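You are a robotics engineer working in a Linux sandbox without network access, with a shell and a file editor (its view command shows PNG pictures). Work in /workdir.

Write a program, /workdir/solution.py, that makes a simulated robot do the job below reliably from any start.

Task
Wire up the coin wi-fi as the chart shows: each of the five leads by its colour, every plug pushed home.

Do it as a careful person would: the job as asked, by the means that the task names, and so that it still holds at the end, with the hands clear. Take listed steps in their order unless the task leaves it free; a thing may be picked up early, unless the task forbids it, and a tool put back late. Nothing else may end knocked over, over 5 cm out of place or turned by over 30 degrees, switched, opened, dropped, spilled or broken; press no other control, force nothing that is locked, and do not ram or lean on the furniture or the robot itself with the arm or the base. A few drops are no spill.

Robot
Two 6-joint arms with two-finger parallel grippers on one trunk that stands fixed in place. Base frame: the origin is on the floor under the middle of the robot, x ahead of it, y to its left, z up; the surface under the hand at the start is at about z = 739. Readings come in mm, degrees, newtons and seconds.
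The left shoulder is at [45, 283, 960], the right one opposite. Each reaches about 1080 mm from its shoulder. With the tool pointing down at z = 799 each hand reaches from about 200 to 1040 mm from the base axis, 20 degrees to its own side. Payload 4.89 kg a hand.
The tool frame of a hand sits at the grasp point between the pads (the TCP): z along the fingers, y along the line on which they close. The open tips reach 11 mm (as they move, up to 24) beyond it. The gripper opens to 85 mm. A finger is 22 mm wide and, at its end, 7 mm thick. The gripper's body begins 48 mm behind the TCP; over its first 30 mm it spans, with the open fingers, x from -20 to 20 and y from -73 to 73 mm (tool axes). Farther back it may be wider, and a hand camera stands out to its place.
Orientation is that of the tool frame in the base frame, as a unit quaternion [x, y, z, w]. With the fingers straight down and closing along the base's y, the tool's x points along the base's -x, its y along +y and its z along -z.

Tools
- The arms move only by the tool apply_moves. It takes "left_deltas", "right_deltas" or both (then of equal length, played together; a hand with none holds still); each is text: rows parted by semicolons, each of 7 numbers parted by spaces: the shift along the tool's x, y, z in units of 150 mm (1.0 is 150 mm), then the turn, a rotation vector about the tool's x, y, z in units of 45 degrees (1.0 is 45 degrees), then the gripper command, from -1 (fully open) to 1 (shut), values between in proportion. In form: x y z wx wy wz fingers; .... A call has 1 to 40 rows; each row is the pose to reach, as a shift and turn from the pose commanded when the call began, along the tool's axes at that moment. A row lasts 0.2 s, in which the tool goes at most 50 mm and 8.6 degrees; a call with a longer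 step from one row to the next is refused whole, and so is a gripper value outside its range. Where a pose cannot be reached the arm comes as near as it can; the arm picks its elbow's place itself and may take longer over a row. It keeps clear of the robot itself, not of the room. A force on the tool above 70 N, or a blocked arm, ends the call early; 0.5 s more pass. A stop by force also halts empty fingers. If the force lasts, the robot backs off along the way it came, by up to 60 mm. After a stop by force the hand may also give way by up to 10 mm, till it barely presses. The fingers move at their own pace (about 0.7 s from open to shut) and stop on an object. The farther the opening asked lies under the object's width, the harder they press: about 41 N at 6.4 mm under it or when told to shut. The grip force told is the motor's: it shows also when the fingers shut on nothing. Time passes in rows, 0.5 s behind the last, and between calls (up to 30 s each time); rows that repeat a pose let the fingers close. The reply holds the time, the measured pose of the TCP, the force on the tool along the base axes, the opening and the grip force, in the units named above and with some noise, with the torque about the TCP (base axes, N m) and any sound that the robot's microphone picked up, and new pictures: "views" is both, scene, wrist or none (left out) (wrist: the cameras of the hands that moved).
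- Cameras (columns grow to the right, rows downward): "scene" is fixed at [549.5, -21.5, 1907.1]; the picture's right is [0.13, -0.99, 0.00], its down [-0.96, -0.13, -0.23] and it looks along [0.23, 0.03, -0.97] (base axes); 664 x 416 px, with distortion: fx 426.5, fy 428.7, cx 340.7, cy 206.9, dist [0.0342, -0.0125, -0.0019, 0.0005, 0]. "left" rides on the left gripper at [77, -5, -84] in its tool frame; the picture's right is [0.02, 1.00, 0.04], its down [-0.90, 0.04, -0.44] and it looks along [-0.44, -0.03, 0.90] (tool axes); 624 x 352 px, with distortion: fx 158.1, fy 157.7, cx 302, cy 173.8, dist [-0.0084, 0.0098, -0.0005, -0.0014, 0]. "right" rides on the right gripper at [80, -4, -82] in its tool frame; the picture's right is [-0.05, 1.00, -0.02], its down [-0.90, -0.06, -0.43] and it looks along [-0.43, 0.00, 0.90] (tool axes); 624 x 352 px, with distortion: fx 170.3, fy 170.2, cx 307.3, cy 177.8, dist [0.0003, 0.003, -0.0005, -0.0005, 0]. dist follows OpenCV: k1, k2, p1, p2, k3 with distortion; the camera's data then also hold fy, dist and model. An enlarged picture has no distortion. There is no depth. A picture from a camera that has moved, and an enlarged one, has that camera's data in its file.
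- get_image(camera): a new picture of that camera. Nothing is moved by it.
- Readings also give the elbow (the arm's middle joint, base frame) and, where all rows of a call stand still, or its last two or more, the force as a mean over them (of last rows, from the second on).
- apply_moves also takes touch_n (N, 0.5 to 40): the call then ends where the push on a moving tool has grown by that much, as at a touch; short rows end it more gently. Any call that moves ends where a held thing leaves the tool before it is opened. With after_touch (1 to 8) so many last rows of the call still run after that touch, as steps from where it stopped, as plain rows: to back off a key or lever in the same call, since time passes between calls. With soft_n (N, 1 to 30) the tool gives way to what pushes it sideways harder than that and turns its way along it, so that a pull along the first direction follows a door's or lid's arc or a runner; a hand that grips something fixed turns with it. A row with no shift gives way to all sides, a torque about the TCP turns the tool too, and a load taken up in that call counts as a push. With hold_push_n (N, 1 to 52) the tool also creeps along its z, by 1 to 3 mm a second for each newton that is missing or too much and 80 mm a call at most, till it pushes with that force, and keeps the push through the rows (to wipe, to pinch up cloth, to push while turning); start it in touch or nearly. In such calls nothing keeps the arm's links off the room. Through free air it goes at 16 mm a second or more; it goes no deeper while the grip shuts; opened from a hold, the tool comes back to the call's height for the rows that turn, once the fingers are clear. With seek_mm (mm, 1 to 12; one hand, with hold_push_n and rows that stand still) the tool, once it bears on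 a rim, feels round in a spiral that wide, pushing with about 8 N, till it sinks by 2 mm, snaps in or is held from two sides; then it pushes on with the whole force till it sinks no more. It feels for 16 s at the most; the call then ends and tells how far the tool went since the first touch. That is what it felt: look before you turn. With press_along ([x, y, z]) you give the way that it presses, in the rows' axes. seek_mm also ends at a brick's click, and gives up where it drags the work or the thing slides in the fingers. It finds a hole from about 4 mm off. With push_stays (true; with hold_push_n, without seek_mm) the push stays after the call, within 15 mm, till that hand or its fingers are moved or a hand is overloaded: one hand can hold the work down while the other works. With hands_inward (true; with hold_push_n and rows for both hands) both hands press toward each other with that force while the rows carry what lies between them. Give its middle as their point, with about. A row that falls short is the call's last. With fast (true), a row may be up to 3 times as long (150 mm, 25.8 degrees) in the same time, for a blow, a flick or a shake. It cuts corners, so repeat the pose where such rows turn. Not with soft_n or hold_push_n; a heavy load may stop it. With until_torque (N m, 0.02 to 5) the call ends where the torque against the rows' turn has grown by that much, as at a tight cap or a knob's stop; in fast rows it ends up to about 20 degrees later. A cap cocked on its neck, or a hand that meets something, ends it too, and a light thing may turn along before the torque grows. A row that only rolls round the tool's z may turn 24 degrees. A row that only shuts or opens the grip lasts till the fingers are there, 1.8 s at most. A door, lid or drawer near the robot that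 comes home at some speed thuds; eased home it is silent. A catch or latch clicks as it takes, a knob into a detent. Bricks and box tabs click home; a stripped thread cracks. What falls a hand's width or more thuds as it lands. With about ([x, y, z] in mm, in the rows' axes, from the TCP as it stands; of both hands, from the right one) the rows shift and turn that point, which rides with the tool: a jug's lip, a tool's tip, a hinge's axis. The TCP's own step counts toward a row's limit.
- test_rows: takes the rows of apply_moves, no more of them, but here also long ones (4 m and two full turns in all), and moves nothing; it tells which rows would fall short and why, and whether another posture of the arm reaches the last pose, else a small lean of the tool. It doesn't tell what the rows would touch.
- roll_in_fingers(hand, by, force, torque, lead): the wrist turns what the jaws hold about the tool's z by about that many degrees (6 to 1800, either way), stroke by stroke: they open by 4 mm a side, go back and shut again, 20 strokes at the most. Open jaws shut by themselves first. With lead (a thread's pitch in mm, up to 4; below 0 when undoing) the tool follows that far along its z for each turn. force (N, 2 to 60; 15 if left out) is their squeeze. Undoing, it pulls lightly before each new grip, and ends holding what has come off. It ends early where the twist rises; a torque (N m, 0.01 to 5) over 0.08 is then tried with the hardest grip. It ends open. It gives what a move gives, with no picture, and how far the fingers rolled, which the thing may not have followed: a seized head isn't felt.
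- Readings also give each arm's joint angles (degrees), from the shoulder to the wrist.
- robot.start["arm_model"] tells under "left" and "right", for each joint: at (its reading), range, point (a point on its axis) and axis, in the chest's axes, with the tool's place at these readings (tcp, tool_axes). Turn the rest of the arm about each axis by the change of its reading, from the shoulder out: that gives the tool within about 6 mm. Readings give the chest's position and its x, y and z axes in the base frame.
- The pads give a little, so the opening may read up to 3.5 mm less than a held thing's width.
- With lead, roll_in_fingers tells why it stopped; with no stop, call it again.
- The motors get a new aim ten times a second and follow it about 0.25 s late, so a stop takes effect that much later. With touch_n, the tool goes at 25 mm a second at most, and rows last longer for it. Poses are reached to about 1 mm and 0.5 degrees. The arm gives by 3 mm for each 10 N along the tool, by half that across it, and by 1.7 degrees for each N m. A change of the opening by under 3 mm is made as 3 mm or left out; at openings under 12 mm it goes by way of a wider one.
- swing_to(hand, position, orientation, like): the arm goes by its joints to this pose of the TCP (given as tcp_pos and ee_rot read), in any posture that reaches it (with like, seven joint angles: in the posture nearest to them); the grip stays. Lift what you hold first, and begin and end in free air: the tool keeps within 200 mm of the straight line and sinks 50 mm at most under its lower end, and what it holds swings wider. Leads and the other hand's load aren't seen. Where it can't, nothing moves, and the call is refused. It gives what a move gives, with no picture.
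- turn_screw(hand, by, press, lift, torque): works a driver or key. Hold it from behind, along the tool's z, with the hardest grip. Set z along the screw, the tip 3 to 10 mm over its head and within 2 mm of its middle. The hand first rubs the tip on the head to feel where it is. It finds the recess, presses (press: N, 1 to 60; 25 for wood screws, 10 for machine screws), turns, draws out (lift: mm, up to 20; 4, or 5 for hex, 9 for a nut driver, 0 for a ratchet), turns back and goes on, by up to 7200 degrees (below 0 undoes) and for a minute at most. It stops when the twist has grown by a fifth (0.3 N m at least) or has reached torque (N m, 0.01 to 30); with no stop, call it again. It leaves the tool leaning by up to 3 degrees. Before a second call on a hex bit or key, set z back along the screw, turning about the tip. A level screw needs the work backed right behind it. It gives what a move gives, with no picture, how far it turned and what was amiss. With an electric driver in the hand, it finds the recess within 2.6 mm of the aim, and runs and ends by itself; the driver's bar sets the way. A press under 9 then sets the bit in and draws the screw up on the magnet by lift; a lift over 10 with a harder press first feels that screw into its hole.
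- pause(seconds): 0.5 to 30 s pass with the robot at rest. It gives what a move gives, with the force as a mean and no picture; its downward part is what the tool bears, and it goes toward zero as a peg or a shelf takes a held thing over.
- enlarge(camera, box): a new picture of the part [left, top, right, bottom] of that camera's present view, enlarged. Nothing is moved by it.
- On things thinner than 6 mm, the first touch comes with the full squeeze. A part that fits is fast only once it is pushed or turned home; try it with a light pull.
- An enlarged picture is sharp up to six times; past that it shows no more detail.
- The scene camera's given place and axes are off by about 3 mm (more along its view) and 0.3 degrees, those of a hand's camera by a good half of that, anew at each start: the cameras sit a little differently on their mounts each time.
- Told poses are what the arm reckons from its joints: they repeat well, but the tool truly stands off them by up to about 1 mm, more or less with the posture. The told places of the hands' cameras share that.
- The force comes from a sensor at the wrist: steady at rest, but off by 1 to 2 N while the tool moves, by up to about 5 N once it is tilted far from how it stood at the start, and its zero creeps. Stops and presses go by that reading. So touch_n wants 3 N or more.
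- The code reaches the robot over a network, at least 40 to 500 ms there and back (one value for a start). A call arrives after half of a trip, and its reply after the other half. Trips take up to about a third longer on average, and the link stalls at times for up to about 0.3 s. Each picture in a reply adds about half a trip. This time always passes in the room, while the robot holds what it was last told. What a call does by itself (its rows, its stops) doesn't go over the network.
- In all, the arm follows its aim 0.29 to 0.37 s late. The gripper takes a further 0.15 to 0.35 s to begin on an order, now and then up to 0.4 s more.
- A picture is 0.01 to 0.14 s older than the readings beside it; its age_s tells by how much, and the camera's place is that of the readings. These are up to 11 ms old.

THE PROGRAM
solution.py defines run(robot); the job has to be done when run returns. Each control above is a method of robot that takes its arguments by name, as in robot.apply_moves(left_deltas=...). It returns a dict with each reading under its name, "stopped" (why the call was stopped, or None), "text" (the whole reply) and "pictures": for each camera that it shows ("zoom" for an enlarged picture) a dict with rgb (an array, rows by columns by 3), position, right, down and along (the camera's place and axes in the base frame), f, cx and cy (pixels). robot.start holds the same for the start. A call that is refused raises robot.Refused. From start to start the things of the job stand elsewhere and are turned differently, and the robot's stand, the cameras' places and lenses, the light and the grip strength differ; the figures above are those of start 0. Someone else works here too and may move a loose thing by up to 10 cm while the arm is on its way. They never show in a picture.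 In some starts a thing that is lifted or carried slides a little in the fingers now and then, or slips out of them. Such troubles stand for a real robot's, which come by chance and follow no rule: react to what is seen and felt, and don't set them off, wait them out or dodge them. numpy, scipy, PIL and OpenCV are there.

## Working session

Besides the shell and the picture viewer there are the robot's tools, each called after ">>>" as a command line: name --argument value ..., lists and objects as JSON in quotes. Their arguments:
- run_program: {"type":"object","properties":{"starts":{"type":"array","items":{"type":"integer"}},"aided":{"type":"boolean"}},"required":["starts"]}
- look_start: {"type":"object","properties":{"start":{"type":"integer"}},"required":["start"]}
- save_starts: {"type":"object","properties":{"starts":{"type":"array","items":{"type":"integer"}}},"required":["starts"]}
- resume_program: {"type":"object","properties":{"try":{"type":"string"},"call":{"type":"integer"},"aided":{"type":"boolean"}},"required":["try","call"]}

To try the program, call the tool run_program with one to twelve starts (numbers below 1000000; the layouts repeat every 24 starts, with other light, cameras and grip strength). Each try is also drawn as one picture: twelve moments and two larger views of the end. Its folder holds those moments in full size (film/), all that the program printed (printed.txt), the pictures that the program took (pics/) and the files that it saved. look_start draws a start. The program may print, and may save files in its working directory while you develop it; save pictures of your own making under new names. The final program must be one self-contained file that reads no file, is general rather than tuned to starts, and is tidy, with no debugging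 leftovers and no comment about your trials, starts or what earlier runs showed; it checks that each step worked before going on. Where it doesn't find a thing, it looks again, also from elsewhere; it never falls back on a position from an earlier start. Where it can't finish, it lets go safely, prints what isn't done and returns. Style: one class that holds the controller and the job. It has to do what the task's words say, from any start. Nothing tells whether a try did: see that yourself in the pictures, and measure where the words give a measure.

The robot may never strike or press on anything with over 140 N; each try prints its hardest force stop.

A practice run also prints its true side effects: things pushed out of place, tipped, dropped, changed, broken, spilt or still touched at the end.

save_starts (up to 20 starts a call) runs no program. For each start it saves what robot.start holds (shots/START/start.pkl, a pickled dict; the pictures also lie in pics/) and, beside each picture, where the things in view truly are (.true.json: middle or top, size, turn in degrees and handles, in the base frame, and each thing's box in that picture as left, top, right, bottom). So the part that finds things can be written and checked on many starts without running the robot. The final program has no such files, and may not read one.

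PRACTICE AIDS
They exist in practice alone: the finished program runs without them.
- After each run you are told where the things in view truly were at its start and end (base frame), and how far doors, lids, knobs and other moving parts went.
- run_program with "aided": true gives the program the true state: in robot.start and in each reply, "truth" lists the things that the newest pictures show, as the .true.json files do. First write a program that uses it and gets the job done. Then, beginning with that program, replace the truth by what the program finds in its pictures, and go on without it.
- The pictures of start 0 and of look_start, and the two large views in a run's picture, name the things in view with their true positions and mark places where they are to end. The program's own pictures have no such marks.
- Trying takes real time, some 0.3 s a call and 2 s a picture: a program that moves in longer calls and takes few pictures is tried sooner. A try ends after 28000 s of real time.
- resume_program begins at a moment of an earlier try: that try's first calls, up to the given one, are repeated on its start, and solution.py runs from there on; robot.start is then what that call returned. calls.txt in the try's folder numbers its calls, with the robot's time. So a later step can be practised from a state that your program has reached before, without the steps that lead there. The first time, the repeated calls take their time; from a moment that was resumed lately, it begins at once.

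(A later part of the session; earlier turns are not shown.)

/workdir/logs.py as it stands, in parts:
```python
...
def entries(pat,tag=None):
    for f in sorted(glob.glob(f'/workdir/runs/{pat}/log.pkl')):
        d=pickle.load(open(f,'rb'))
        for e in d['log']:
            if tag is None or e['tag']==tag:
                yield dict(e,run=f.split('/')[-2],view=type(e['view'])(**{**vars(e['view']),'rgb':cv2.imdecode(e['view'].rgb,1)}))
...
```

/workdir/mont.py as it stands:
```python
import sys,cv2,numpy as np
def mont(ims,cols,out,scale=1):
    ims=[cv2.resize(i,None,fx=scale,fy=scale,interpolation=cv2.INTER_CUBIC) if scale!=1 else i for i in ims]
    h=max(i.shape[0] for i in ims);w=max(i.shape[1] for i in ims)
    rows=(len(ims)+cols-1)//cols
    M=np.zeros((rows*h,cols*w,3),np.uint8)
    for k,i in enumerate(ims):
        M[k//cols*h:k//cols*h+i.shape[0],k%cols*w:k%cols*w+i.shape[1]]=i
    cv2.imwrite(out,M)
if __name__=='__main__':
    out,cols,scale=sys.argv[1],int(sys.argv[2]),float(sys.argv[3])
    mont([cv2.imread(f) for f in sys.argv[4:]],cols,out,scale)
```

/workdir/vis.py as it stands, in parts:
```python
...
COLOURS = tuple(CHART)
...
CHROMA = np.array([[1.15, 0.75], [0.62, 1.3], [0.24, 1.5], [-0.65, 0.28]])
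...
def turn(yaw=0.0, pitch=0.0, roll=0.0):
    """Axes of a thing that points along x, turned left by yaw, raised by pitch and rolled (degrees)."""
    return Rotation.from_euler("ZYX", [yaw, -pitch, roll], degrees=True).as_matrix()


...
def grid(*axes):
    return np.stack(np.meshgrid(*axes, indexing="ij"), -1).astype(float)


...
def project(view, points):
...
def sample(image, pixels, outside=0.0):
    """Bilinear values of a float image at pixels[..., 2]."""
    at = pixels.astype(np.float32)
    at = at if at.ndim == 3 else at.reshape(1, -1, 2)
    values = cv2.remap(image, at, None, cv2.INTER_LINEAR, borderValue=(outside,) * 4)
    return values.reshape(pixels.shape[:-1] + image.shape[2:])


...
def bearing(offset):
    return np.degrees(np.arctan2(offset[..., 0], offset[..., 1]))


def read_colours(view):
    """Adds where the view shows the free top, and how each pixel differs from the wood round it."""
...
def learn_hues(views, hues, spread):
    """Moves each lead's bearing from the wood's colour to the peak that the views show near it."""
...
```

```bash
cd /workdir && cat dev.py build.py summ.py show.py logs.py t8.py t11.py
```

```text
# ---- development logging ----
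import pickle, time, traceback, inspect
_LOG = []
_F = open("log.txt", "w")
def _say(*a):
    print(*a, file=_F, flush=True)
def _fmt(v):
    if isinstance(v, Record):
        return "{" + " ".join(f"{k}={_fmt(x)}" for k, x in vars(v).items() if k not in ("axes", "rgb", "cells", "leads", "seen", "offset", "top", "light")) + "}" if not hasattr(v, "cells") and not hasattr(v, "rgb") else "<v>"
    if isinstance(v, np.ndarray):
        return str(np.round(v, 1).tolist()) if v.size <= 5 else "M"
    if isinstance(v, (float, np.floating)):
        return f"{v:.2f}"
    if isinstance(v, (list, tuple)):
        return "[" + ", ".join(_fmt(x) for x in v) + "]"
    return str(v)
class _Tap:
    def __init__(s, r):
        s.r, s.start, s.Refused, s.n, s.last = r, r.start, r.Refused, 0, None
    def __getattr__(s, name):
        def call(**k):
            s.n += 1
            s.last = getattr(s.r, name)(**k)
            return s.last
        return call
class _Dev(Wiring):
    depth = 0
    def truth(self, who):
        T = self.robot.last.get("truth") or []
        T = T["things"] if isinstance(T, dict) else T
        o, A = self.frames[who]
        yaw = np.degrees(np.arctan2(A[1, 0], A[0, 0]))
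        return [dict(colour=t["name"].split()[0], centre=(np.array(t["centre"]) - o) @ A, yaw=(t["yaw"] + 90 - yaw + 180) % 360 - 180, tilt=t["tilt"], z=t["foot_top_z"]) for t in T if "plug" in t["name"]]
    def zoom(self, name, point, scale):
        v = super().zoom(name, point, scale)
        stack = [f.function for f in inspect.stack(0) if f.function not in ("zoom", "wrapped", "look_at", "<listcomp>")]
        fr = [f for f in inspect.stack(0) if f.function in ("check_hold", "look_closely")]
        extra = {k: Record(**vars(x)) for k, x in fr[0].frame.f_locals.items() if k in ("plug", "held")} if fr else {}
        _LOG.append(dict(tag=stack[0], name=name, call=self.robot.n, view=Record(**vars(v)), truth=self.truth(name), point=point, plugged=set(self.plugged), hues=self.hues,
                         pose=None if name == "scene" else self.pose(name), mount=None if name == "scene" else Record(**{**vars(self.cameras[name]), "rgb": None}), **extra))
        _say("  " * self.depth + f"#{self.robot.n} zoom {name} {stack[0]}")
        return v
    def play(self, hand, rows, **o):
        r = super().play(hand, rows, **o)
        p, A = self.pose(hand)
        e = Rotation.from_matrix(A @ np.diag([-1., 1, -1])).as_euler("ZYX", degrees=True) * [1, -1, 1]
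        _say("  " * self.depth + f"#{self.robot.n} {hand[0]} t={r['t']:.0f} p={_fmt(p)} ypr={_fmt(e)} F={_fmt(self.force(hand))} w={r[hand + '_grip_width']}", r.get("heard") or "", (r["stopped"] or "")[:110].replace("stopped in ", "").replace("the force on the tool changed by as much as was asked", "TOUCH").split(";")[0])
        return r
def _wrap(name):
    f = getattr(Wiring, name)
    def wrapped(self, *a, **k):
        _say("  " * self.depth + f"> {name} {_fmt(a)} {k or ''}")
        self.depth += 1
        try:
            r = f(self, *a, **k)
        finally:
            self.depth -= 1
        _say("  " * self.depth + f"< {name} {_fmt(r) if name != 'survey' else ' '.join(f'{p.colour[0]}{p.socket}({p.place[0]:.0f},{p.place[1]:.0f},{p.yaw:.0f},{p.score:.2f})' for p in r)}")
        return r
    setattr(_Dev, name, wrapped)
for _n in "locate_row survey look_closely pinch tow put_down check_hold push_home fetch inspect_plugs free_spot roll_over press_on".split():
    if hasattr(Wiring, _n):
        _wrap(_n)
def run(robot):
    w = _Dev(_Tap(robot))
    try:
        w.wire()
    except Exception:
        _say(traceback.format_exc()); print(traceback.format_exc()[-300:])
    finally:
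        _say("frames", {k: (v[0].round(1).tolist(), round(float(np.degrees(np.arctan2(v[1][1, 0], v[1][0, 0]))), 2)) for k, v in w.frames.items()})
        for e in _LOG:
            e["view"].rgb = cv2.imencode(".png", e["view"].rgb)[1]
        pickle.dump(dict(log=_LOG, frames=w.frames), open("log.pkl", "wb"))
        print("plugged", len(w.plugged), "setbacks", len(w.setbacks))
import sys
s=open('/workdir/vis.py').read()+'\n\n'+open('/workdir/job.py').read()
open('/workdir/full.py','w').write(s)
if 'final' not in sys.argv: s+=open('/workdir/dev.py').read()
open('/workdir/solution.py','w').write(s)
import sys,re,glob
for d in sys.argv[1:]:
    print('==',d)
    L=open(d+'/log.txt').read().split('\n');out=None;ctx=[]
    for l in L:
        t=l.strip()
        if t.startswith('> '): ctx.append(t.split()[1])
        if t.startswith('> fetch'):
            m=re.search(r'colour=(\w+) place=\[(.*?), (.*?), .*?yaw=(\S+).*socket=(\S+)',t);out=f'{m[1][0]}{m[5]} ({float(m[2]):.0f},{float(m[3]):.0f},{float(m[4]):.0f})';first=True
        if t.startswith('#') and out is not None:
            if first: out=t.split()[0]+' '+out;first=False
            m=re.search(r'p=\[(.*?), (.*?), (.*?)\] ypr=\[(.*?), (.*?), (.*?)\] F=\[(.*?), (.*?), (.*?)\] w=(\S+)(.*)',t)
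            if m:
                if ctx[-1]=='push_home':
                    rest=m[11]
                    if 'row' in rest and 'TOUCH' not in rest: out+=f' seek[{m[1]},{float(m[2])-y0:.1f},{float(m[3])-z0:.1f} {rest.split(":")[-1][:14].strip()}]';seek=True
                    elif seek: out+=f' {-float(m[7]):.0f}'
                    else: y0,z0=float(m[2]),float(m[3])
                    if 'snap' in rest: out+=f'*({m[1]})'
                    if 'TOUCH' in rest: out+=' TOUCH'
                elif 'TOUCH' in m[11] and ctx[-1] not in('pinch','put_down'): out+=f' TOUCH@{ctx[-1]}'
                elif m[11].strip() and 'TOUCH' not in m[11]: out+=' !'+m[11].strip()[:50]
        if t.startswith('> push_home'): seek=False;m=re.search(r'tilt=([\d.]+)',t);out+=f' {t.split()[2][1]} t{float(m[1]):.0f}'
        if t.startswith('> tow') or t.startswith('> put_down') or t.startswith('> roll') or t.startswith('> press_on'): out=(out or '')+' '+t.split()[1].upper()
        if t.startswith('< pinch'): out+=' w'+t.split()[2][:4]
        if t.startswith('< look_closely [None'): out+=' NOTSEEN'
        if t.startswith('< check_hold None'): out+=' NOHOLD'
        if t.startswith('< fetch'): print(out,'' if 'True' in t else 'FAIL');out=None
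        if t.startswith('> survey') and 'True' in t: print('  by hand')
        if t.startswith('< inspect') or t.startswith('Traceback') or 'Error' in t: print(t[:200])
        if t.startswith('< '): ctx.pop()
"""show.py run call,call,... : picture and segmentation of logged zooms"""
from logs import *
from full import *
import sys
ims=[]
for a in sys.argv[1:]:
    run,calls=a.split(':');calls=[int(c) for c in calls.split(',')]
    for e in entries(run):
        if e['call'] in calls:
            v=read_colours(e['view']);h=e['hues'] if e['name']=='scene' else learn_hues([v],e['hues'],5);segment(v,h)
            im=np.ascontiguousarray(v.rgb[:,:,::-1]);cv2.putText(im,f"{run} {e['call']} {e['tag']}",(3,14),0,0.5,(255,255,255),1)
            s=paint(v.leads);s[~v.top]=70
            ims+=[im[:352,:624],s[:352,:624,::-1]]
mont(ims,4,'v/a.png',0.7)
import pickle,glob,cv2,numpy as np
from mont import mont
np.set_printoptions(suppress=True,precision=1,linewidth=220)
def entries(pat,tag=None):
    for f in sorted(glob.glob(f'/workdir/runs/{pat}/log.pkl')):
        d=pickle.load(open(f,'rb'))
        for e in d['log']:
            if tag is None or e['tag']==tag:
                yield dict(e,run=f.split('/')[-2],view=type(e['view'])(**{**vars(e['view']),'rgb':cv2.imdecode(e['view'].rgb,1)}))
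PAL=np.array([[255,0,0],[255,140,0],[255,255,0],[0,200,0],[80,80,255]],np.float32)
def paint(leads): return np.clip(np.tensordot(np.array(leads),PAL,(0,0)),0,255).astype(np.uint8)
from logs import *
from hold import *
import sys,time
ims=[];errs=[]
for e in entries(sys.argv[1],'check_hold'):
    v=e['view'];p,A=e['pose'];c=e['plug'].colour;h=e['held']
    t=Record(**{**vars(v),'eye':(v.eye-p)@A,'axes':A.T@v.axes})
    t0=time.time();f=fit_held(t,c,e['hues'],h.front,h.tilt)
    ax=tool_axes(0,f.tilt).T
    T=[x for x in e['truth'] if x['colour']==c];cen=p+A@(f.front-ax[:,0]*(13 if KIND[c].flat else 14.7))
    s=''
    if T:
        T=min(T,key=lambda x:np.linalg.norm(x['centre']-cen));now=np.degrees(np.arcsin((A@ax[:,0])[2]))
        s=f"err {cen-T['centre']} pitch err {-now-(90-T['tilt']):.1f}";errs.append(-now-(90-T['tilt']))
    print(e['run'][4:],e['call'],e['name'][0],c[0],f'{f.score:.2f}',(f.front-h.front)@ax,f'{f.tilt-h.tilt:.1f}',s, '' if len(ims) else (round(time.time()-t0,1), np.round(t.eye-e['mount'].eye,2), np.round(t.axes-e['mount'].axes,3).max()))
    im=np.ascontiguousarray(v.rgb[:,:,::-1])
    for part in plug_parts(KIND[c]): cv2.polylines(im,[(cv2.convexHull(project(t,part@ax.T+f.front).astype(np.float32))*8).astype(np.int32)],True,(255,255,0),1,cv2.LINE_AA,3)
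    ims.append(im[20:330,212:412])
print(np.mean(errs),np.std(errs))
mont(ims[::3][:18],9,'v/a.png',1)
from logs import *
from full import *
import sys,collections,itertools
def judge(e,V,plan,lim):
    out=[]
    for c in COLOURS:
        T=[t for t in e['truth'] if t['colour']==c]
        seen=[on_level(v,project(v,t['centre']),6.) for t in T for v in V[:1]]
        P=find_plugs(plan,c);used=set()
        for p in P:
            cen=p.place-turn(p.yaw)[:,0]*14.5
            k=[i for i,t in enumerate(T) if np.linalg.norm(seen[i]-cen)<lim and i not in used and (abs((p.yaw-t['yaw']+180)%360-180)<35 or t['centre'][2]>25)]
            if k: used.add(k[0])
            if k and T[k[0]]['centre'][2]>25: continue
            out.append((c[0],p.score,bool(k),cen.round()))
        for i,t in enumerate(T):
            if i not in used and t['centre'][2]<25 and read_plan(plan,cv2.erode(plan.seen.astype(np.float32),np.ones((int(24/plan.step),)*2)),t['centre'][None])[0]>.5: out.append((c[0],0,True,t['centre'].round()))
    return out
E=entries(sys.argv[1]);hues={}
for (run,tag,name),g in itertools.groupby(E,key=lambda e:(e['run'],e['tag'],e['name'])):
    g=list(g)
    if tag=='survey' and name=='scene':
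        g=g[:4];V=[read_colours(e['view']) for e in g]
        if run not in hues: hues[run]=learn_hues(V,bearing(CHROMA-np.mean([v.wood for v in V],0)),8)
        elif len(sys.argv)>2 and np.random.rand()>float(sys.argv[2]): continue
        plan=plan_of([segment(v,hues[run]) for v in V],-300,90,-480,640,1.5)
        T={(t['colour'],tuple(t['centre'].round(-1))):t for e in g for t in e['truth']};e=dict(g[0],truth=list(T.values()));lim=22
    elif tag=='look_closely':
        e=g[0];v=read_colours(e['view']);segment(v,learn_hues([v],hues[run],5));x,y=e['plug'].place[:2];V=[v];plan=plan_of(V,x-70,x+50,y-60,y+60,1.0);lim=10
    else: continue
    bad=[f"{'T' if ok else 'F'}{c}{s:.2f}@{p[0]:.0f},{p[1]:.0f}" for c,s,ok,p in judge(e,V,plan,lim) if (ok and s<0.62) or (not ok and s>0.36)]
    if bad: print(run[4:],name[0],e['call'],*bad)
```

```bash
cd /workdir && python summ.py runs/010_start25 runs/010_start29 runs/010_start30 | cut -c1-220; sed -n 60,130p runs/010_start25/log.txt | cut -c1-200
```

```text
== runs/010_start25
#23 y310 (-31,289,-10) w15.2 l t18 seek[-30.0,2.4,0.7 it sank and b] 7 14 19 16*(-25.2) 19 9 
#51 o-130 (-79,-61,20) TOW w2.80 
#69 b175 (-104,67,-40) w12.0 l t18 
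#94 o125 (-118,-6,-10) w12.0 l t18 seek[-29.6,4.7,-0.4 it sank and b] 8 12 6 
#119 b0 (-77,23,-30) w12.0 l t22 seek[-29.1,2.2,-0.7 it sank and b] 7 12 6 
#144 r225 (-106,391,30) w12.0 l t18 seek[-29.2,3.9,0.9 it sank and b] 6 12 6 
#169 r360 (-69,479,60) w12.0 l t18 seek[-29.2,3.9,1.5 it sank and b] 6 11 6 
#194 o-130 (-134,-89,-80) w12.0 r t18 
#219 g-50 (-137,-201,-20) wNone FAIL
#231 y50 (-52,193,-10) TOW w14.8 
#249 y50 (-129,183,-40) w14.8 l t22 seek[-32.4,2.2,0.8 it sank and b] 6 11 6 
#274 g-50 (-137,-201,-20) w15.2 r t22 seek[-30.8,-0.4,0.6 it sank and b] 7 13 7 
#299 g-180 (-187,-252,-80) w14.8 r t18 seek[-31.7,0.6,0.4 it sank and b] 10 12 7 
== runs/010_start29
#23 b175 (-95,98,0) w11.9 r t18 seek[-23.5,-1.8,-0.6 it sank and b] 7 12 12*(-19.9) 16 8 
#50 y50 (-42,118,-10) w15.2 r t22 seek[-28.7,-0.9,1.9 it sank and b] 8 14 8 
#75 y310 (-78,271,10) w14.9 l t18 seek[-31.2,1.4,1.5 it sank and b] 7 14 7 
#100 r360 (-164,325,-60) w11.9 l t18 
#125 o125 (-49,-48,-20) w11.9 r t18 
#150 g-50 (-98,-142,20) w14.9 r t22 seek[-25.7,-1.4,0.8 it sank and b] 8 14 7 
#175 g-180 (-58,-231,-40) w14.9 r t18 seek[-24.7,-0.4,0.4 it sank and b] 10 9 4 
#200 b0 (-158,-2,-70) TOW w3.30 
#218 o-130 (-2,134,0) NOTSEEN FAIL
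#225 o-130 (-2,134,0) NOTSEEN FAIL
#232 o-130 (-2,134,0) TOW w2.30 TOUCH@tow 
#248 o-130 (-10,136,10) TOW w2.00 TOUCH@tow 
#265 o-130 (-65,112,10) w11.9 r t18 seek[-25.9,-1.6,-0.5 it sank and b] 7 13 7 
#290 b0 (-62,-37,-30) w11.6 r t22 seek[-24.8,-2.0,0.0 it sank and b] 7 10 4 
#315 r225 (-151,205,-50) TOW w2.60 
#333 r225 (-213,223,-50) w11.6 r t18 
== runs/010_start30
#23 g-50 (-24,-177,-20) w15.2 r t22 seek[-29.6,1.5,0.0 it sank and b] 7 11 16 15*(-24.2) 21 10 
#51 o-130 (-19,-144,-20) w12.1 r t18 
#76 b175 (-28,168,0) w12.1 l t18 seek[-25.8,1.9,-0.2 it sank and b] 7 13 6 
#101 y310 (-66,335,20) w14.8 l t18 seek[-29.1,2.5,0.8 it sank and b] 11 13 8 
#126 b0 (-76,78,-10) w0.00 FAIL
#140 o125 (-22,12,10) w12.1 r t22 
#165 y50 (-56,218,0) w15.2 r t22 seek[-31.7,2.4,0.0 it sank and b] 8 9 5 
#190 r360 (-110,336,10) w12.1 l t18 seek[-26.0,2.3,-0.3 it sank and b] 7 14 8 
#215 g-180 (-168,-243,-70) w14.8 r t18 seek[-34.1,2.9,0.0 it sank and b] 11 11 0 
#239 r225 (-80,188,-30) TOW w2.00 
#257 r225 (-223,213,-70) w12.1 l t18 seek[-29.2,3.8,-0.3 it sank and b] 6 13 6 
#282 b0 (-76,73,-20) NOTSEEN FAIL
  by hand
  #46 l t=87 p=[-429.3, 492.6, 305.9] ypr=[-11.8, 0.2, 0.1] F=[0.6, -0.3, 0.2] w=26.8  
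  #47 zoom scene survey
  #48 zoom scene survey
  #49 zoom scene survey
  #50 zoom scene survey
< survey r225(-106,391,30,0.91) r360(-60,486,20,0.94) o-130(-79,-61,20,0.77) o125(-103,15,30,0.65) y50(-54,193,-10,0.97) g-180(-186,-264,-40,0.98) g-50(-124,-217,-30,0.98) b0(-77,26,-10,0.67) b175(-10
> fetch [{colour=orange place=[-79.4, -61.0, 6.0] yaw=20.00 pitch=0.00 roll=0.00 score=0.77 socket=-130 doubt=0.00}] 
  > look_closely [right, {colour=orange place=[-79.4, -61.0, 6.0] yaw=20.00 pitch=0.00 roll=0.00 score=0.77 socket=-130 doubt=0.00}] 
    #51 r t=96 p=[-112.4, -75.0, 246.6] ypr=[20.4, 0.2, 0.3] F=[0.4, 0.3, -0.4] w=85.2  
    #52 zoom right look_closely
  < look_closely [{colour=orange place=[-81.6, -67.6, 6.2] yaw=16.55 pitch=0.22 roll=0.00 score=0.64 socket=-130}, <v>]
  > tow [right, {colour=orange place=[-81.6, -67.6, 6.2] yaw=16.55 pitch=0.22 roll=0.00 score=0.64 socket=-130}, <v>] 
    > pinch [right, [-185.2, -121.8, 24.3], M, 19.00] 
      #53 r t=98 p=[-185.4, -122.5, 154.5] ypr=[40.3, 0.2, -0.1] F=[0.1, 0.9, -0.3] w=18.8  
      #54 r t=100 p=[-185.1, -122.2, 94.1] ypr=[40.1, -0.1, -0.1] F=[0.2, 0.7, -0.4] w=18.8  
      #55 r t=103 p=[-185.1, -122.4, 33.2] ypr=[40.1, 0.1, -0.1] F=[0.3, 0.4, 0.2] w=18.8  
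      #56 r t=105 p=[-184.6, -122.4, 27.6] ypr=[40.1, -0.0, 0.0] F=[-0.2, 0.2, 0.5] w=18.8  row 7 (right hand): TOUCH
      #57 r t=106 p=[-184.8, -122.3, 28.5] ypr=[40.1, 0.1, -0.1] F=[0.2, 0.2, 0.3] w=18.8  
      #58 r t=108 p=[-184.8, -122.3, 28.5] ypr=[40.1, 0.1, -0.1] F=[0.2, 0.1, 0.2] w=2.8  
    < pinch 2.80
    > free_spot [{colour=orange place=[-81.6, -67.6, 6.2] yaw=16.55 pitch=0.22 roll=0.00 score=0.64 socket=-130}, 119, [-148.7, -87.5, 6.2]] 
    < free_spot [-130.0, -87.5, 6.0]
    #59 r t=110 p=[-212.0, -144.8, 32.7] ypr=[40.6, 0.1, -0.1] F=[0.1, 0.7, -0.7] w=2.8  
    #60 r t=113 p=[-219.6, -87.4, 40.0] ypr=[-0.1, -0.0, 0.0] F=[0.6, 0.1, -0.1] w=2.8  
    #61 r t=116 p=[-249.1, -87.5, 28.8] ypr=[-0.1, -0.0, 0.0] F=[0.8, 0.0, 0.2] w=2.8  
    #62 r t=117 p=[-249.2, -87.6, 28.8] ypr=[-0.1, -0.0, 0.0] F=[0.6, 0.5, -0.3] w=14.8  
    #63 r t=119 p=[-249.7, -87.6, 169.9] ypr=[-0.1, -0.0, 0.0] F=[0.4, 0.1, -0.6] w=14.8  
  < tow True
< fetch True
> survey [] {'by_hand': False}
  #64 r t=123 p=[-613.7, -390.7, 308.2] ypr=[-11.4, 0.5, 0.1] F=[0.7, 0.6, -0.1] w=14.8  
  #65 zoom scene survey
  #66 zoom scene survey
  #67 zoom scene survey
  #68 zoom scene survey
< survey r225(-106,391,30,0.91) r360(-60,486,20,0.94) o-130(-129,-102,-20,0.97) o125(-118,-6,-10,0.87) y50(-54,193,-10,0.97) g-180(-184,-264,-30,0.98) g-50(-137,-201,-20,0.94) b0(-77,26,-10,0.68) b175
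> fetch [{colour=black place=[-104.4, 67.2, 6.0] yaw=-40.00 pitch=0.00 roll=0.00 score=0.67 socket=175 doubt=0.00}] 
  > look_closely [left, {colour=black place=[-104.4, 67.2, 6.0] yaw=-40.00 pitch=0.00 roll=0.00 score=0.67 socket=175 doubt=0.00}] 
    #69 l t=131 p=[-129.9, 90.6, 245.4] ypr=[-40.0, -0.1, 0.2] F=[0.2, -0.2, 0.5] w=26.8  
    #70 zoom left look_closely
  < look_closely [{colour=black place=[-108.0, 63.2, 6.0] yaw=-38.25 pitch=0.00 roll=0.00 score=0.78 socket=175}, <v>]
  > pinch [left, [-126.5, 77.7, 26.5], M, 30.00] 
    #71 l t=133 p=[-158.9, 102.8, 148.3] ypr=[-38.4, 17.8, 0.3] F=[-0.4, -0.3, 0.6] w=30.0  
    #72 l t=135 p=[-144.1, 91.6, 90.9] ypr=[-38.4, 17.7, 0.3] F=[-0.3, -0.3, 0.4] w=30.0  
    #73 l t=138 p=[-128.9, 79.7, 33.2] ypr=[-38.4, 17.7, 0.3] F=[0.3, -0.5, 0.4] w=30.0  
    #74 l t=141 p=[-127.3, 78.9, 28.0] ypr=[-38.4, 17.7, 0.2] F=[-0.1, -0.4, 0.6] w=30.0  row 8 (left hand): TOUCH
    #75 l t=142 p=[-127.4, 78.9, 28.8] ypr=[-38.4, 17.7, 0.3] F=[0.1, -0.2, 0.0] w=30.0  
    #76 l t=143 p=[-127.3, 78.9, 28.9] ypr=[-38.4, 17.7, 0.3] F=[0.1, -0.2, 0.2] w=12.0  
  < pinch 12.00
  #77 l t=147 p=[-144.7, 91.8, 95.2] ypr=[-38.4, 17.7, 0.3] F=[0.1, -0.3, -0.4] w=12.0  
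  #78 l t=151 p=[-102.6, 174.7, 100.8] ypr=[-0.3, 0.2, -0.1] F=[0.3, -0.7, -0.1] w=12.0  
  > check_hold [left, {colour=black place=[-108.0, 63.2, 6.0] yaw=-38.25 pitch=0.00 roll=0.00 score=0.78 socket=175}, {front=[-16.8, -0.0, 29.3] tilt=18}] 
    #79 zoom left check_hold
  < check_hold {front=[-16.8, -0.0, 29.3] tilt=18}
  > push_home [left, {colour=black place=[-108.0, 63.2, 6.0] yaw=-38.25 pitch=0.00 roll=0.00 score=0.78 socket=175}, {front=[-16.8, -0.0, 29.3] tilt=18}] 
    #80 l t=155 p=[-50.1, 175.0, 89.0] ypr=[-0.0, 18.3, -0.1] F=[-0.4, -0.6, -0.5] w=12.0  
    #81 l t=157 p=[-39.8, 175.1, 67.4] ypr=[0.0, 18.3, -0.2] F=[0.2, -1.0, 0.2] w=12.0  
    #82 l t=158 p=[-39.8, 175.1, 67.5] ypr=[0.0, 18.3, -0.2] F=[0.1, -0.7, 0.3] w=12.0  
    #83 l t=175 p=[-29.0, 177.7, 65.6] ypr=[-0.5, 17.5, 0.5] F=[-5.0, -7.6, -6.1] w=12.0  
    #84 l t=177 p=[-28.9, 177.7, 65.8] ypr=[-0.5, 17.3, 0.5] F=[-12.0, -6.1, -3.6] w=12.0  
    #85 l t=178 p=[-28.8, 177.8, 65.8] ypr=[-0.5, 17.2, 0.5] F=[-14.6, -5.9, -3.2] w=12.0  
    #86 l t=179 p=[-28.9, 177.6, 65.7] ypr=[-0.4, 17.5, 0.6] F=[-10.6, -3.8, -2.9] w=12.0  
  < push_home True
  #87 l t=181 p=[-28.9, 177.6, 65.7] ypr=[-0.4, 17.4, 0.6] F=[0.1, -0.7, 0.0] w=23.6  
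  #88 l t=183 p=[-59.5, 179.0, 168.2] ypr=[0.1, 18.1, 0.6] F=[0.1, -0.4, -0.3] w=23.6  
< fetch True
> survey [] {'by_hand': False}
  #89 l t=186 p=[-428.2, 493.2, 308.2] ypr=[-11.9, 0.2, 0.2] F=[0.6, -0.6, -0.1] w=23.6  
  #90 zoom scene survey
  #91 zoom scene survey
  #92 zoom scene survey
```

```bash
cd /workdir && ls runs runs/010_start25 runs/010_start25/film | head -70; cat runs/010_start25/printed.txt | head -30
```

```text
runs:
003_start0
004_start0
005_start0
006_start0
007_start25
007_start27
007_start29
007_start30
007_start31
007_start32
007_start34
007_start38
007_start40
007_start42
007_start44
007_start45
009_start0
010_start25
010_start27
010_start29
010_start30
010_start32
010_start42

runs/010_start25:
calls.txt
film
film.png
log.pkl
log.txt
pics
printed.txt
solution.py

runs/010_start25/film:
00_0s.png
01_24s.png
02_60s.png
03_83s.png
04_117s.png
05_147s.png
06_208s.png
07_271s.png
08_348s.png
09_433s.png
10_573s.png
11_688s.png
plugged 10 setbacks 1
```

```bash
cd /workdir && sed -n 80,88p runs/010_start25/calls.txt | cut -c1-600; grep -n -A9 "> push_home" runs/010_start29/log.txt | cut -c1-220 | head -90
```

```text
80 154.6 s apply_moves
81 156.6 s apply_moves
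82 157.6 s apply_moves
83 175.3 s apply_moves
84 176.8 s apply_moves
85 177.9 s apply_moves
86 179.1 s apply_moves
87 180.9 s apply_moves
88 182.7 s apply_moves
44:  > push_home [right, {colour=black place=[-90.5, 91.4, 6.0] yaw=-1.92 pitch=-0.00 roll=0.00 score=0.83 socket=175}, {front=[-15.6, -0.0, 23.8] tilt=18}] 
45-    #34 r t=63 p=[-47.7, 174.7, 85.2] ypr=[0.5, 18.3, -0.4] F=[-1.0, 0.5, -0.8] w=11.9  
46-    #35 r t=65 p=[-37.8, 175.5, 62.6] ypr=[0.5, 18.3, -0.4] F=[-0.9, -0.5, -0.1] w=11.9  
47-    #36 r t=65 p=[-36.5, 174.7, 62.8] ypr=[0.5, 18.3, -0.4] F=[-1.1, -0.3, -0.1] w=11.9  
48-    #37 r t=76 p=[-23.5, 172.9, 62.2] ypr=[1.0, 17.6, 0.3] F=[-0.9, 1.3, 0.3] w=11.9  row 3 (right hand): it sank and bears again, or is held from two sides
49-    #38 r t=78 p=[-23.3, 173.0, 62.3] ypr=[1.0, 17.4, 0.4] F=[-7.2, 0.9, 1.4] w=11.9  
50-    #39 r t=79 p=[-22.0, 173.2, 62.4] ypr=[0.9, 17.0, 0.2] F=[-12.4, -2.0, 1.4] w=11.9  
51-    #40 r t=80 p=[-19.9, 173.2, 62.6] ypr=[0.9, 17.0, 0.2] F=[-12.5, -1.6, 0.5] w=11.9 snap 
52-    #41 r t=81 p=[-19.4, 173.3, 62.7] ypr=[0.9, 16.9, 0.2] F=[-15.6, -1.8, 1.3] w=11.9  
53-    #42 r t=82 p=[-19.5, 173.2, 62.5] ypr=[0.9, 17.2, 0.3] F=[-8.3, 0.5, -0.1] w=11.9  
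--
83:  > push_home [right, {colour=yellow place=[-37.5, 114.0, 7.7] yaw=-6.87 pitch=1.37 roll=9.61 score=0.95 socket=50}, {front=[-16.4, 0.0, 23.9] tilt=22}] 
84-    #61 r t=120 p=[-52.7, 50.1, 82.2] ypr=[-0.1, 22.2, -0.2] F=[-1.2, 0.2, -0.5] w=14.9  
85-    #62 r t=122 p=[-43.0, 50.4, 60.9] ypr=[-0.1, 22.2, -0.2] F=[-1.2, -0.4, -0.2] w=14.9  
86-    #63 r t=123 p=[-41.8, 49.7, 60.7] ypr=[-0.1, 22.2, -0.2] F=[-1.1, 0.1, -0.5] w=14.9  
87-    #64 r t=128 p=[-28.7, 48.8, 62.6] ypr=[0.1, 21.2, 0.0] F=[-1.8, -0.1, -0.1] w=14.9  row 3 (right hand): it sank and bears again, or is held from two sides
88-    #65 r t=129 p=[-28.5, 49.0, 62.7] ypr=[0.1, 21.0, -0.1] F=[-7.5, -1.4, 0.7] w=14.9  
89-    #66 r t=130 p=[-28.4, 48.9, 62.9] ypr=[0.1, 20.7, -0.1] F=[-13.6, -0.7, 1.7] w=14.9  
90-    #67 r t=131 p=[-28.5, 48.8, 62.8] ypr=[0.2, 20.9, -0.0] F=[-7.9, 0.6, 0.2] w=14.9  
91-  < push_home True
92-  #68 r t=133 p=[-28.5, 48.8, 62.8] ypr=[0.2, 20.9, -0.0] F=[-1.1, 0.2, -0.4] w=26.7  
--
120:  > push_home [left, {colour=yellow place=[-74.7, 267.8, 7.5] yaw=15.42 pitch=1.28 roll=8.68 score=0.96 socket=310}, {front=[-16.2, -0.0, 26.4] tilt=18}] 
121-    #86 l t=168 p=[-51.5, 310.4, 87.0] ypr=[0.2, 18.1, 0.2] F=[0.8, -0.8, -0.5] w=14.9  
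122-    #87 l t=169 p=[-41.7, 309.9, 65.7] ypr=[0.2, 18.1, 0.2] F=[0.2, 0.4, -0.9] w=14.9  
123-    #88 l t=170 p=[-40.6, 309.9, 64.6] ypr=[0.2, 18.1, 0.2] F=[-0.4, -0.1, -0.7] w=14.9  
124-    #89 l t=178 p=[-31.2, 311.3, 66.1] ypr=[0.4, 17.9, -0.2] F=[-0.9, -0.2, -0.5] w=14.9  row 3 (left hand): it sank and bears again, or is held from two sides
125-    #90 l t=180 p=[-31.1, 311.3, 66.2] ypr=[0.4, 17.5, -0.2] F=[-6.7, 0.1, 0.2] w=14.9  
126-    #91 l t=181 p=[-30.9, 311.2, 66.5] ypr=[0.3, 17.2, 0.0] F=[-14.0, 2.1, 1.3] w=14.9  
127-    #92 l t=182 p=[-31.0, 311.3, 66.3] ypr=[0.4, 17.5, -0.1] F=[-6.7, 0.0, -0.2] w=14.9  
128-  < push_home True
129-  #93 l t=184 p=[-31.0, 311.3, 66.2] ypr=[0.4, 17.5, -0.1] F=[-0.2, 0.2, -1.1] w=26.7  
--
157:  > push_home [left, {colour=red place=[-159.5, 322.9, 6.4] yaw=-58.01 pitch=0.64 roll=0.00 score=0.93 socket=360}, {front=[-15.9, 0.0, 27.7] tilt=18}] 
158-    #111 l t=219 p=[-48.2, 360.1, 88.8] ypr=[-0.1, 18.1, 0.1] F=[0.5, 1.0, -0.9] w=11.9  
159-    #112 l t=221 p=[-38.4, 360.5, 66.9] ypr=[-0.1, 18.1, 0.1] F=[0.2, -0.4, -0.4] w=11.9  
160-    #113 l t=222 p=[-38.3, 359.5, 65.9] ypr=[-0.1, 18.1, 0.1] F=[0.1, -0.1, -0.5] w=11.9  
161-    #114 l t=240 p=[-26.8, 362.4, 67.9] ypr=[-0.5, 17.4, -0.1] F=[-5.3, -9.4, -9.1] w=11.9  
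162-    #115 l t=241 p=[-26.7, 362.4, 68.2] ypr=[-0.5, 17.0, 0.0] F=[-12.8, -7.7, -8.9] w=11.9  
163-    #116 l t=242 p=[-26.6, 362.3, 68.4] ypr=[-0.5, 16.8, 0.0] F=[-15.8, -7.9, -8.5] w=11.9  
164-    #117 l t=243 p=[-26.6, 362.2, 68.3] ypr=[-0.4, 17.2, 0.1] F=[-9.1, -5.6, -6.2] w=11.9  
165-  < push_home True
166-  #118 l t=245 p=[-26.6, 362.1, 68.3] ypr=[-0.4, 17.3, 0.1] F=[0.6, 0.1, -1.3] w=23.8  
--
194:  > push_home [right, {colour=orange place=[-43.0, -52.5, 6.5] yaw=-16.20 pitch=0.85 roll=-0.00 score=0.95 socket=125}, {front=[-14.4, 0.0, 23.2] tilt=18}] 
195-    #136 r t=283 p=[-47.0, 125.0, 85.0] ypr=[0.2, 18.2, 0.1] F=[-0.8, 0.5, -0.5] w=11.9  
196-    #137 r t=285 p=[-36.4, 125.0, 61.7] ypr=[0.2, 18.2, 0.1] F=[-0.8, 0.3, -0.4] w=11.9  
197-    #138 r t=286 p=[-35.6, 125.2, 62.7] ypr=[0.2, 18.2, 0.1] F=[-0.6, 0.6, -0.6] w=11.9  
198-    #139 r t=304 p=[-23.1, 123.4, 62.8] ypr=[1.0, 17.8, -0.4] F=[-3.1, 8.6, -3.9] w=11.6  
199-    #140 r t=305 p=[-23.0, 123.5, 63.0] ypr=[0.9, 17.5, -0.6] F=[-12.0, 6.7, -2.2] w=11.6  
200-    #141 r t=306 p=[-22.9, 123.5, 63.1] ypr=[0.9, 17.2, -0.6] F=[-15.0, 6.3, -2.0] w=11.6  
201-    #142 r t=307 p=[-23.0, 123.5, 62.9] ypr=[0.8, 17.6, -0.6] F=[-9.6, 5.3, -1.5] w=11.6  
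202-  < push_home True
203-  #143 r t=309 p=[-23.0, 123.6, 63.0] ypr=[0.8, 17.6, -0.6] F=[-0.6, 0.6, -0.3] w=23.8  
--
231:  > push_home [right, {colour=green place=[-94.9, -145.5, 6.7] yaw=25.12 pitch=0.84 roll=2.75 score=0.95 socket=-50}, {front=[-14.7, -0.0, 24.5] tilt=22}] 
232-    #161 r t=345 p=[-50.3, -50.6, 84.4] ypr=[0.1, 22.3, -0.1] F=[-1.1, 0.0, -0.8] w=14.9  
233-    #162 r t=347 p=[-39.7, -50.5, 62.4] ypr=[0.1, 22.3, -0.1] F=[-0.5, 0.4, -0.4] w=14.9  
234-    #163 r t=348 p=[-41.0, -49.7, 62.6] ypr=[0.1, 22.2, -0.2] F=[-0.3, 0.3, -1.0] w=14.9  
235-    #164 r t=353 p=[-25.7, -51.1, 63.4] ypr=[-0.0, 21.4, -0.2] F=[-1.4, 0.4, -0.5] w=14.9  row 3 (right hand): it sank and bears again, or is held from two sides
236-    #165 r t=354 p=[-25.6, -50.9, 63.6] ypr=[-0.0, 21.2, -0.2] F=[-7.6, -0.8, 0.3] w=14.9  
237-    #166 r t=355 p=[-25.5, -51.0, 63.8] ypr=[0.1, 20.9, -0.1] F=[-14.2, -0.1, 1.2] w=14.9  
238-    #167 r t=356 p=[-25.5, -50.9, 63.6] ypr=[-0.0, 21.0, -0.2] F=[-7.3, -1.3, 0.0] w=14.9  
239-  < push_home True
240-  #168 r t=358 p=[-25.5, -50.9, 63.6] ypr=[-0.0, 21.0, -0.2] F=[-0.8, 0.4, -1.1] w=26.7  
--
268:  > push_home [right, {colour=green place=[-56.5, -235.8, 6.7] yaw=-45.55 pitch=0.89 roll=-3.30 score=0.95 socket=-180}, {front=[-16.3, -0.0, 23.2] tilt=18}] 
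269-    #186 r t=389 p=[-50.0, -179.7, 83.9] ypr=[0.3, 18.2, -0.2] F=[-0.7, 0.4, -0.5] w=14.9  
270-    #187 r t=391 p=[-40.0, -179.7, 62.2] ypr=[0.3, 18.2, -0.2] F=[-0.4, 0.8, 0.0] w=14.9  
271-    #188 r t=392 p=[-40.0, -179.9, 62.2] ypr=[0.3, 18.2, -0.2] F=[-0.7, 0.6, -0.1] w=14.9  
272-    #189 r t=401 p=[-24.7, -180.3, 62.6] ypr=[-0.6, 18.0, -0.5] F=[-1.4, -0.9, -0.8] w=14.9  row 3 (right hand): it sank and bears again, or is held from two sides
273-    #190 r t=403 p=[-24.5, -180.2, 62.8] ypr=[-0.6, 17.7, -0.5] F=[-9.8, -2.6, 1.0] w=14.9  
274-    #191 r t=404 p=[-23.3, -180.5, 62.7] ypr=[-0.5, 17.8, -0.5] F=[-9.3, -0.5, 3.0] w=14.9  
275-    #192 r t=405 p=[-23.2, -180.4, 62.7] ypr=[-0.5, 17.9, -0.5] F=[-3.9, -1.2, 0.0] w=14.9  
276-  < push_home True
277-  #193 r t=406 p=[-22.2, -180.1, 62.5] ypr=[-0.5, 17.9, -0.5] F=[-0.3, 0.6, -0.7] w=26.7  
--
418:  > push_home [right, {colour=orange place=[-59.1, 106.9, 6.7] yaw=9.36 pitch=1.22 roll=-0.00 score=0.97 socket=-130}, {front=[-17.2, -0.0, 23.6] tilt=18}] 
419-    #276 r t=557 p=[-50.1, -129.9, 84.8] ypr=[-0.1, 18.1, 0.1] F=[-0.4, 0.4, -1.2] w=11.9  
420-    #277 r t=559 p=[-40.5, -130.0, 62.8] ypr=[-0.1, 18.1, 0.1] F=[0.1, 0.4, -0.3] w=11.9  
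421-    #278 r t=560 p=[-36.9, -130.3, 61.9] ypr=[-0.1, 18.1, 0.1] F=[-0.4, 0.7, -0.4] w=11.9  
422-    #279 r t=570 p=[-25.9, -131.9, 61.4] ypr=[0.5, 17.6, 0.4] F=[-0.0, 1.5, -0.9] w=11.9  row 3 (right hand): it sank and bears again, or is held from two sides
423-    #280 r t=571 p=[-25.8, -131.8, 61.5] ypr=[0.5, 17.3, 0.4] F=[-7.0, 1.6, 0.3] w=11.9  
424-    #281 r t=572 p=[-25.6, -131.7, 61.7] ypr=[0.5, 17.0, 0.5] F=[-13.0, 0.7, 1.4] w=11.9  
425-    #282 r t=573 p=[-25.7, -131.7, 61.5] ypr=[0.4, 17.3, 0.4] F=[-6.7, 0.1, 0.1] w=11.9  
426-  < push_home True
427-  #283 r t=575 p=[-25.7, -131.6, 61.6] ypr=[0.4, 17.3, 0.4] F=[-0.1, 0.7, -0.7] w=23.8  
--
455:  > push_home [right, {colour=black place=[-56.6, -42.3, 6.0] yaw=-30.27 pitch=-0.00 roll=0.00 score=0.84 socket=0}, {front=[-15.2, 0.0, 25.7] tilt=22}] 
456-    #301 r t=606 p=[-48.4, 0.5, 85.2] ypr=[0.2, 21.9, 0.0] F=[-0.4, 0.1, -0.7] w=11.9  
```

```bash
cd /workdir && cat > t12.py <<'EOF'
from logs import *
from vis import *
import sys,collections
R=collections.defaultdict(list);H={}
for e in entries(sys.argv[1]):
    if e['tag'] not in('look_closely','survey'): continue
    if e['tag']=='survey' and e['call']>60: continue
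    v=read_colours(e['view'])
    if e['run'] not in H and e['tag']=='look_closely': H[e['run']]=e['hues']
    lh=learn_hues([v],e['hues'],5) if e['tag']=='look_closely' else None
    for t in e['truth']:
        if t['colour']=='black' or t['centre'][2]>20: continue
        pts=t['centre']+grid(np.arange(-8,9,2.),[-3,-1,1,3],[3]).reshape(-1,3)@turn(t['yaw']).T
        px=project(v,pts)
        if px.min()<2 or px[:,0].max()>v.rgb.shape[1]-2 or px[:,1].max()>min(v.rows,v.rgb.shape[0])-2: continue
        s=np.linalg.norm(sample(v.offset,px),axis=1);h=sample(v.hue.astype(np.float32),px)
        if np.median(s)<.25: continue
        R[e['run'],e['name'],t['colour']].append((np.median(h),lh[COLOURS.index(t['colour'])] if lh is not None else 0))
for run in H:
    print(run,H[run].round())
    for n in('scene','left','right'):
        print('  ',n[0],*[f"{c[0]}:{np.percentile([a for a,b in R[run,n,c]],[0,50,100]).round().astype(int).tolist()}"+(f"L{np.percentile([b for a,b in R[run,n,c]],[0,100]).round().astype(int).tolist()}" if n!='scene' else '') for c in COLOURS[:4] if R[run,n,c]])
EOF
timeout 500 python -u t12.py '010_*'
```

```text
010_start25 [ 64.  19.  -3. -91.]
   s r:[70, 71, 71] o:[22, 23, 24] y:[-24, -19, -12] g:[-95, -94, -93]
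   l r:[73, 73, 74]L[64, 65] o:[9, 14, 18]L[17, 18] y:[-22, -17, -12]L[-4, -2]
   r o:[18, 20, 21]L[19, 20] g:[-95, -94, -93]L[-93, -91]
010_start27 [ 64.  21.  -5. -92.]
   s y:[-5, -1, 44] g:[-103, -93, -14]
   l r:[63, 63, 64]L[64, 64] o:[17, 17, 17]L[21, 21] y:[-12, -7, -5]L[-7, -5] g:[-103, -101, -100]L[-93, -93]
   r o:[17, 17, 18]L[19, 20] y:[-15, -12, -2]L[-5, -4] g:[-103, -96, -93]L[-93, -92]
010_start29 [  89.   25.   -8. -110.]
   s r:[87, 93, 96] o:[15, 21, 25] y:[-7, -3, -1] g:[-110, -110, -110]
   l r:[80, 90, 91]L[88, 89] y:[-1, -1, -1]L[-7, -7]
   r r:[75, 87, 98]L[89, 90] o:[14, 25, 27]L[25, 27] y:[-3, 3, 9]L[-7, -5] g:[-111, -110, -110]L[-111, -110]
010_start30 [ 75.  28.   2. -96.]
   s r:[95, 96, 97] o:[34, 37, 43] y:[-13, -9, -4] g:[-98, -95, -95]
   l r:[85, 93, 94]L[75, 76] o:[37, 37, 37]L[31, 31] y:[-30, -12, -11]L[3, 3]
   r r:[89, 90, 91]L[77, 77] o:[27, 30, 36]L[30, 31] y:[-17, -5, 7]L[3, 3] g:[-99, -97, -95]L[-97, -96]
010_start32 [  92.   31.    2. -116.]
   s r:[88, 90, 92] o:[34, 35, 36] y:[-47, -41, -30] g:[-116, -115, -115]
   l r:[95, 96, 96]L[92, 92] y:[-48, -48, -48]L[3, 3]
   r o:[30, 33, 38]L[31, 32] y:[-45, -43, -5]L[1, 3] g:[-116, -115, -115]L[-115, -115]
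010_start42 [ 59.  20.  -4. -97.]
   s r:[49, 49, 50] o:[19, 21, 24] y:[5, 5, 7] g:[-100, -99, -99]
   l r:[49, 49, 49]L[57, 57]
   r r:[49, 49, 49]L[57, 57] o:[11, 11, 14]L[18, 18] y:[-6, -1, -1]L[-5, -2] g:[-101, -100, -100]L[-98, -98]
```

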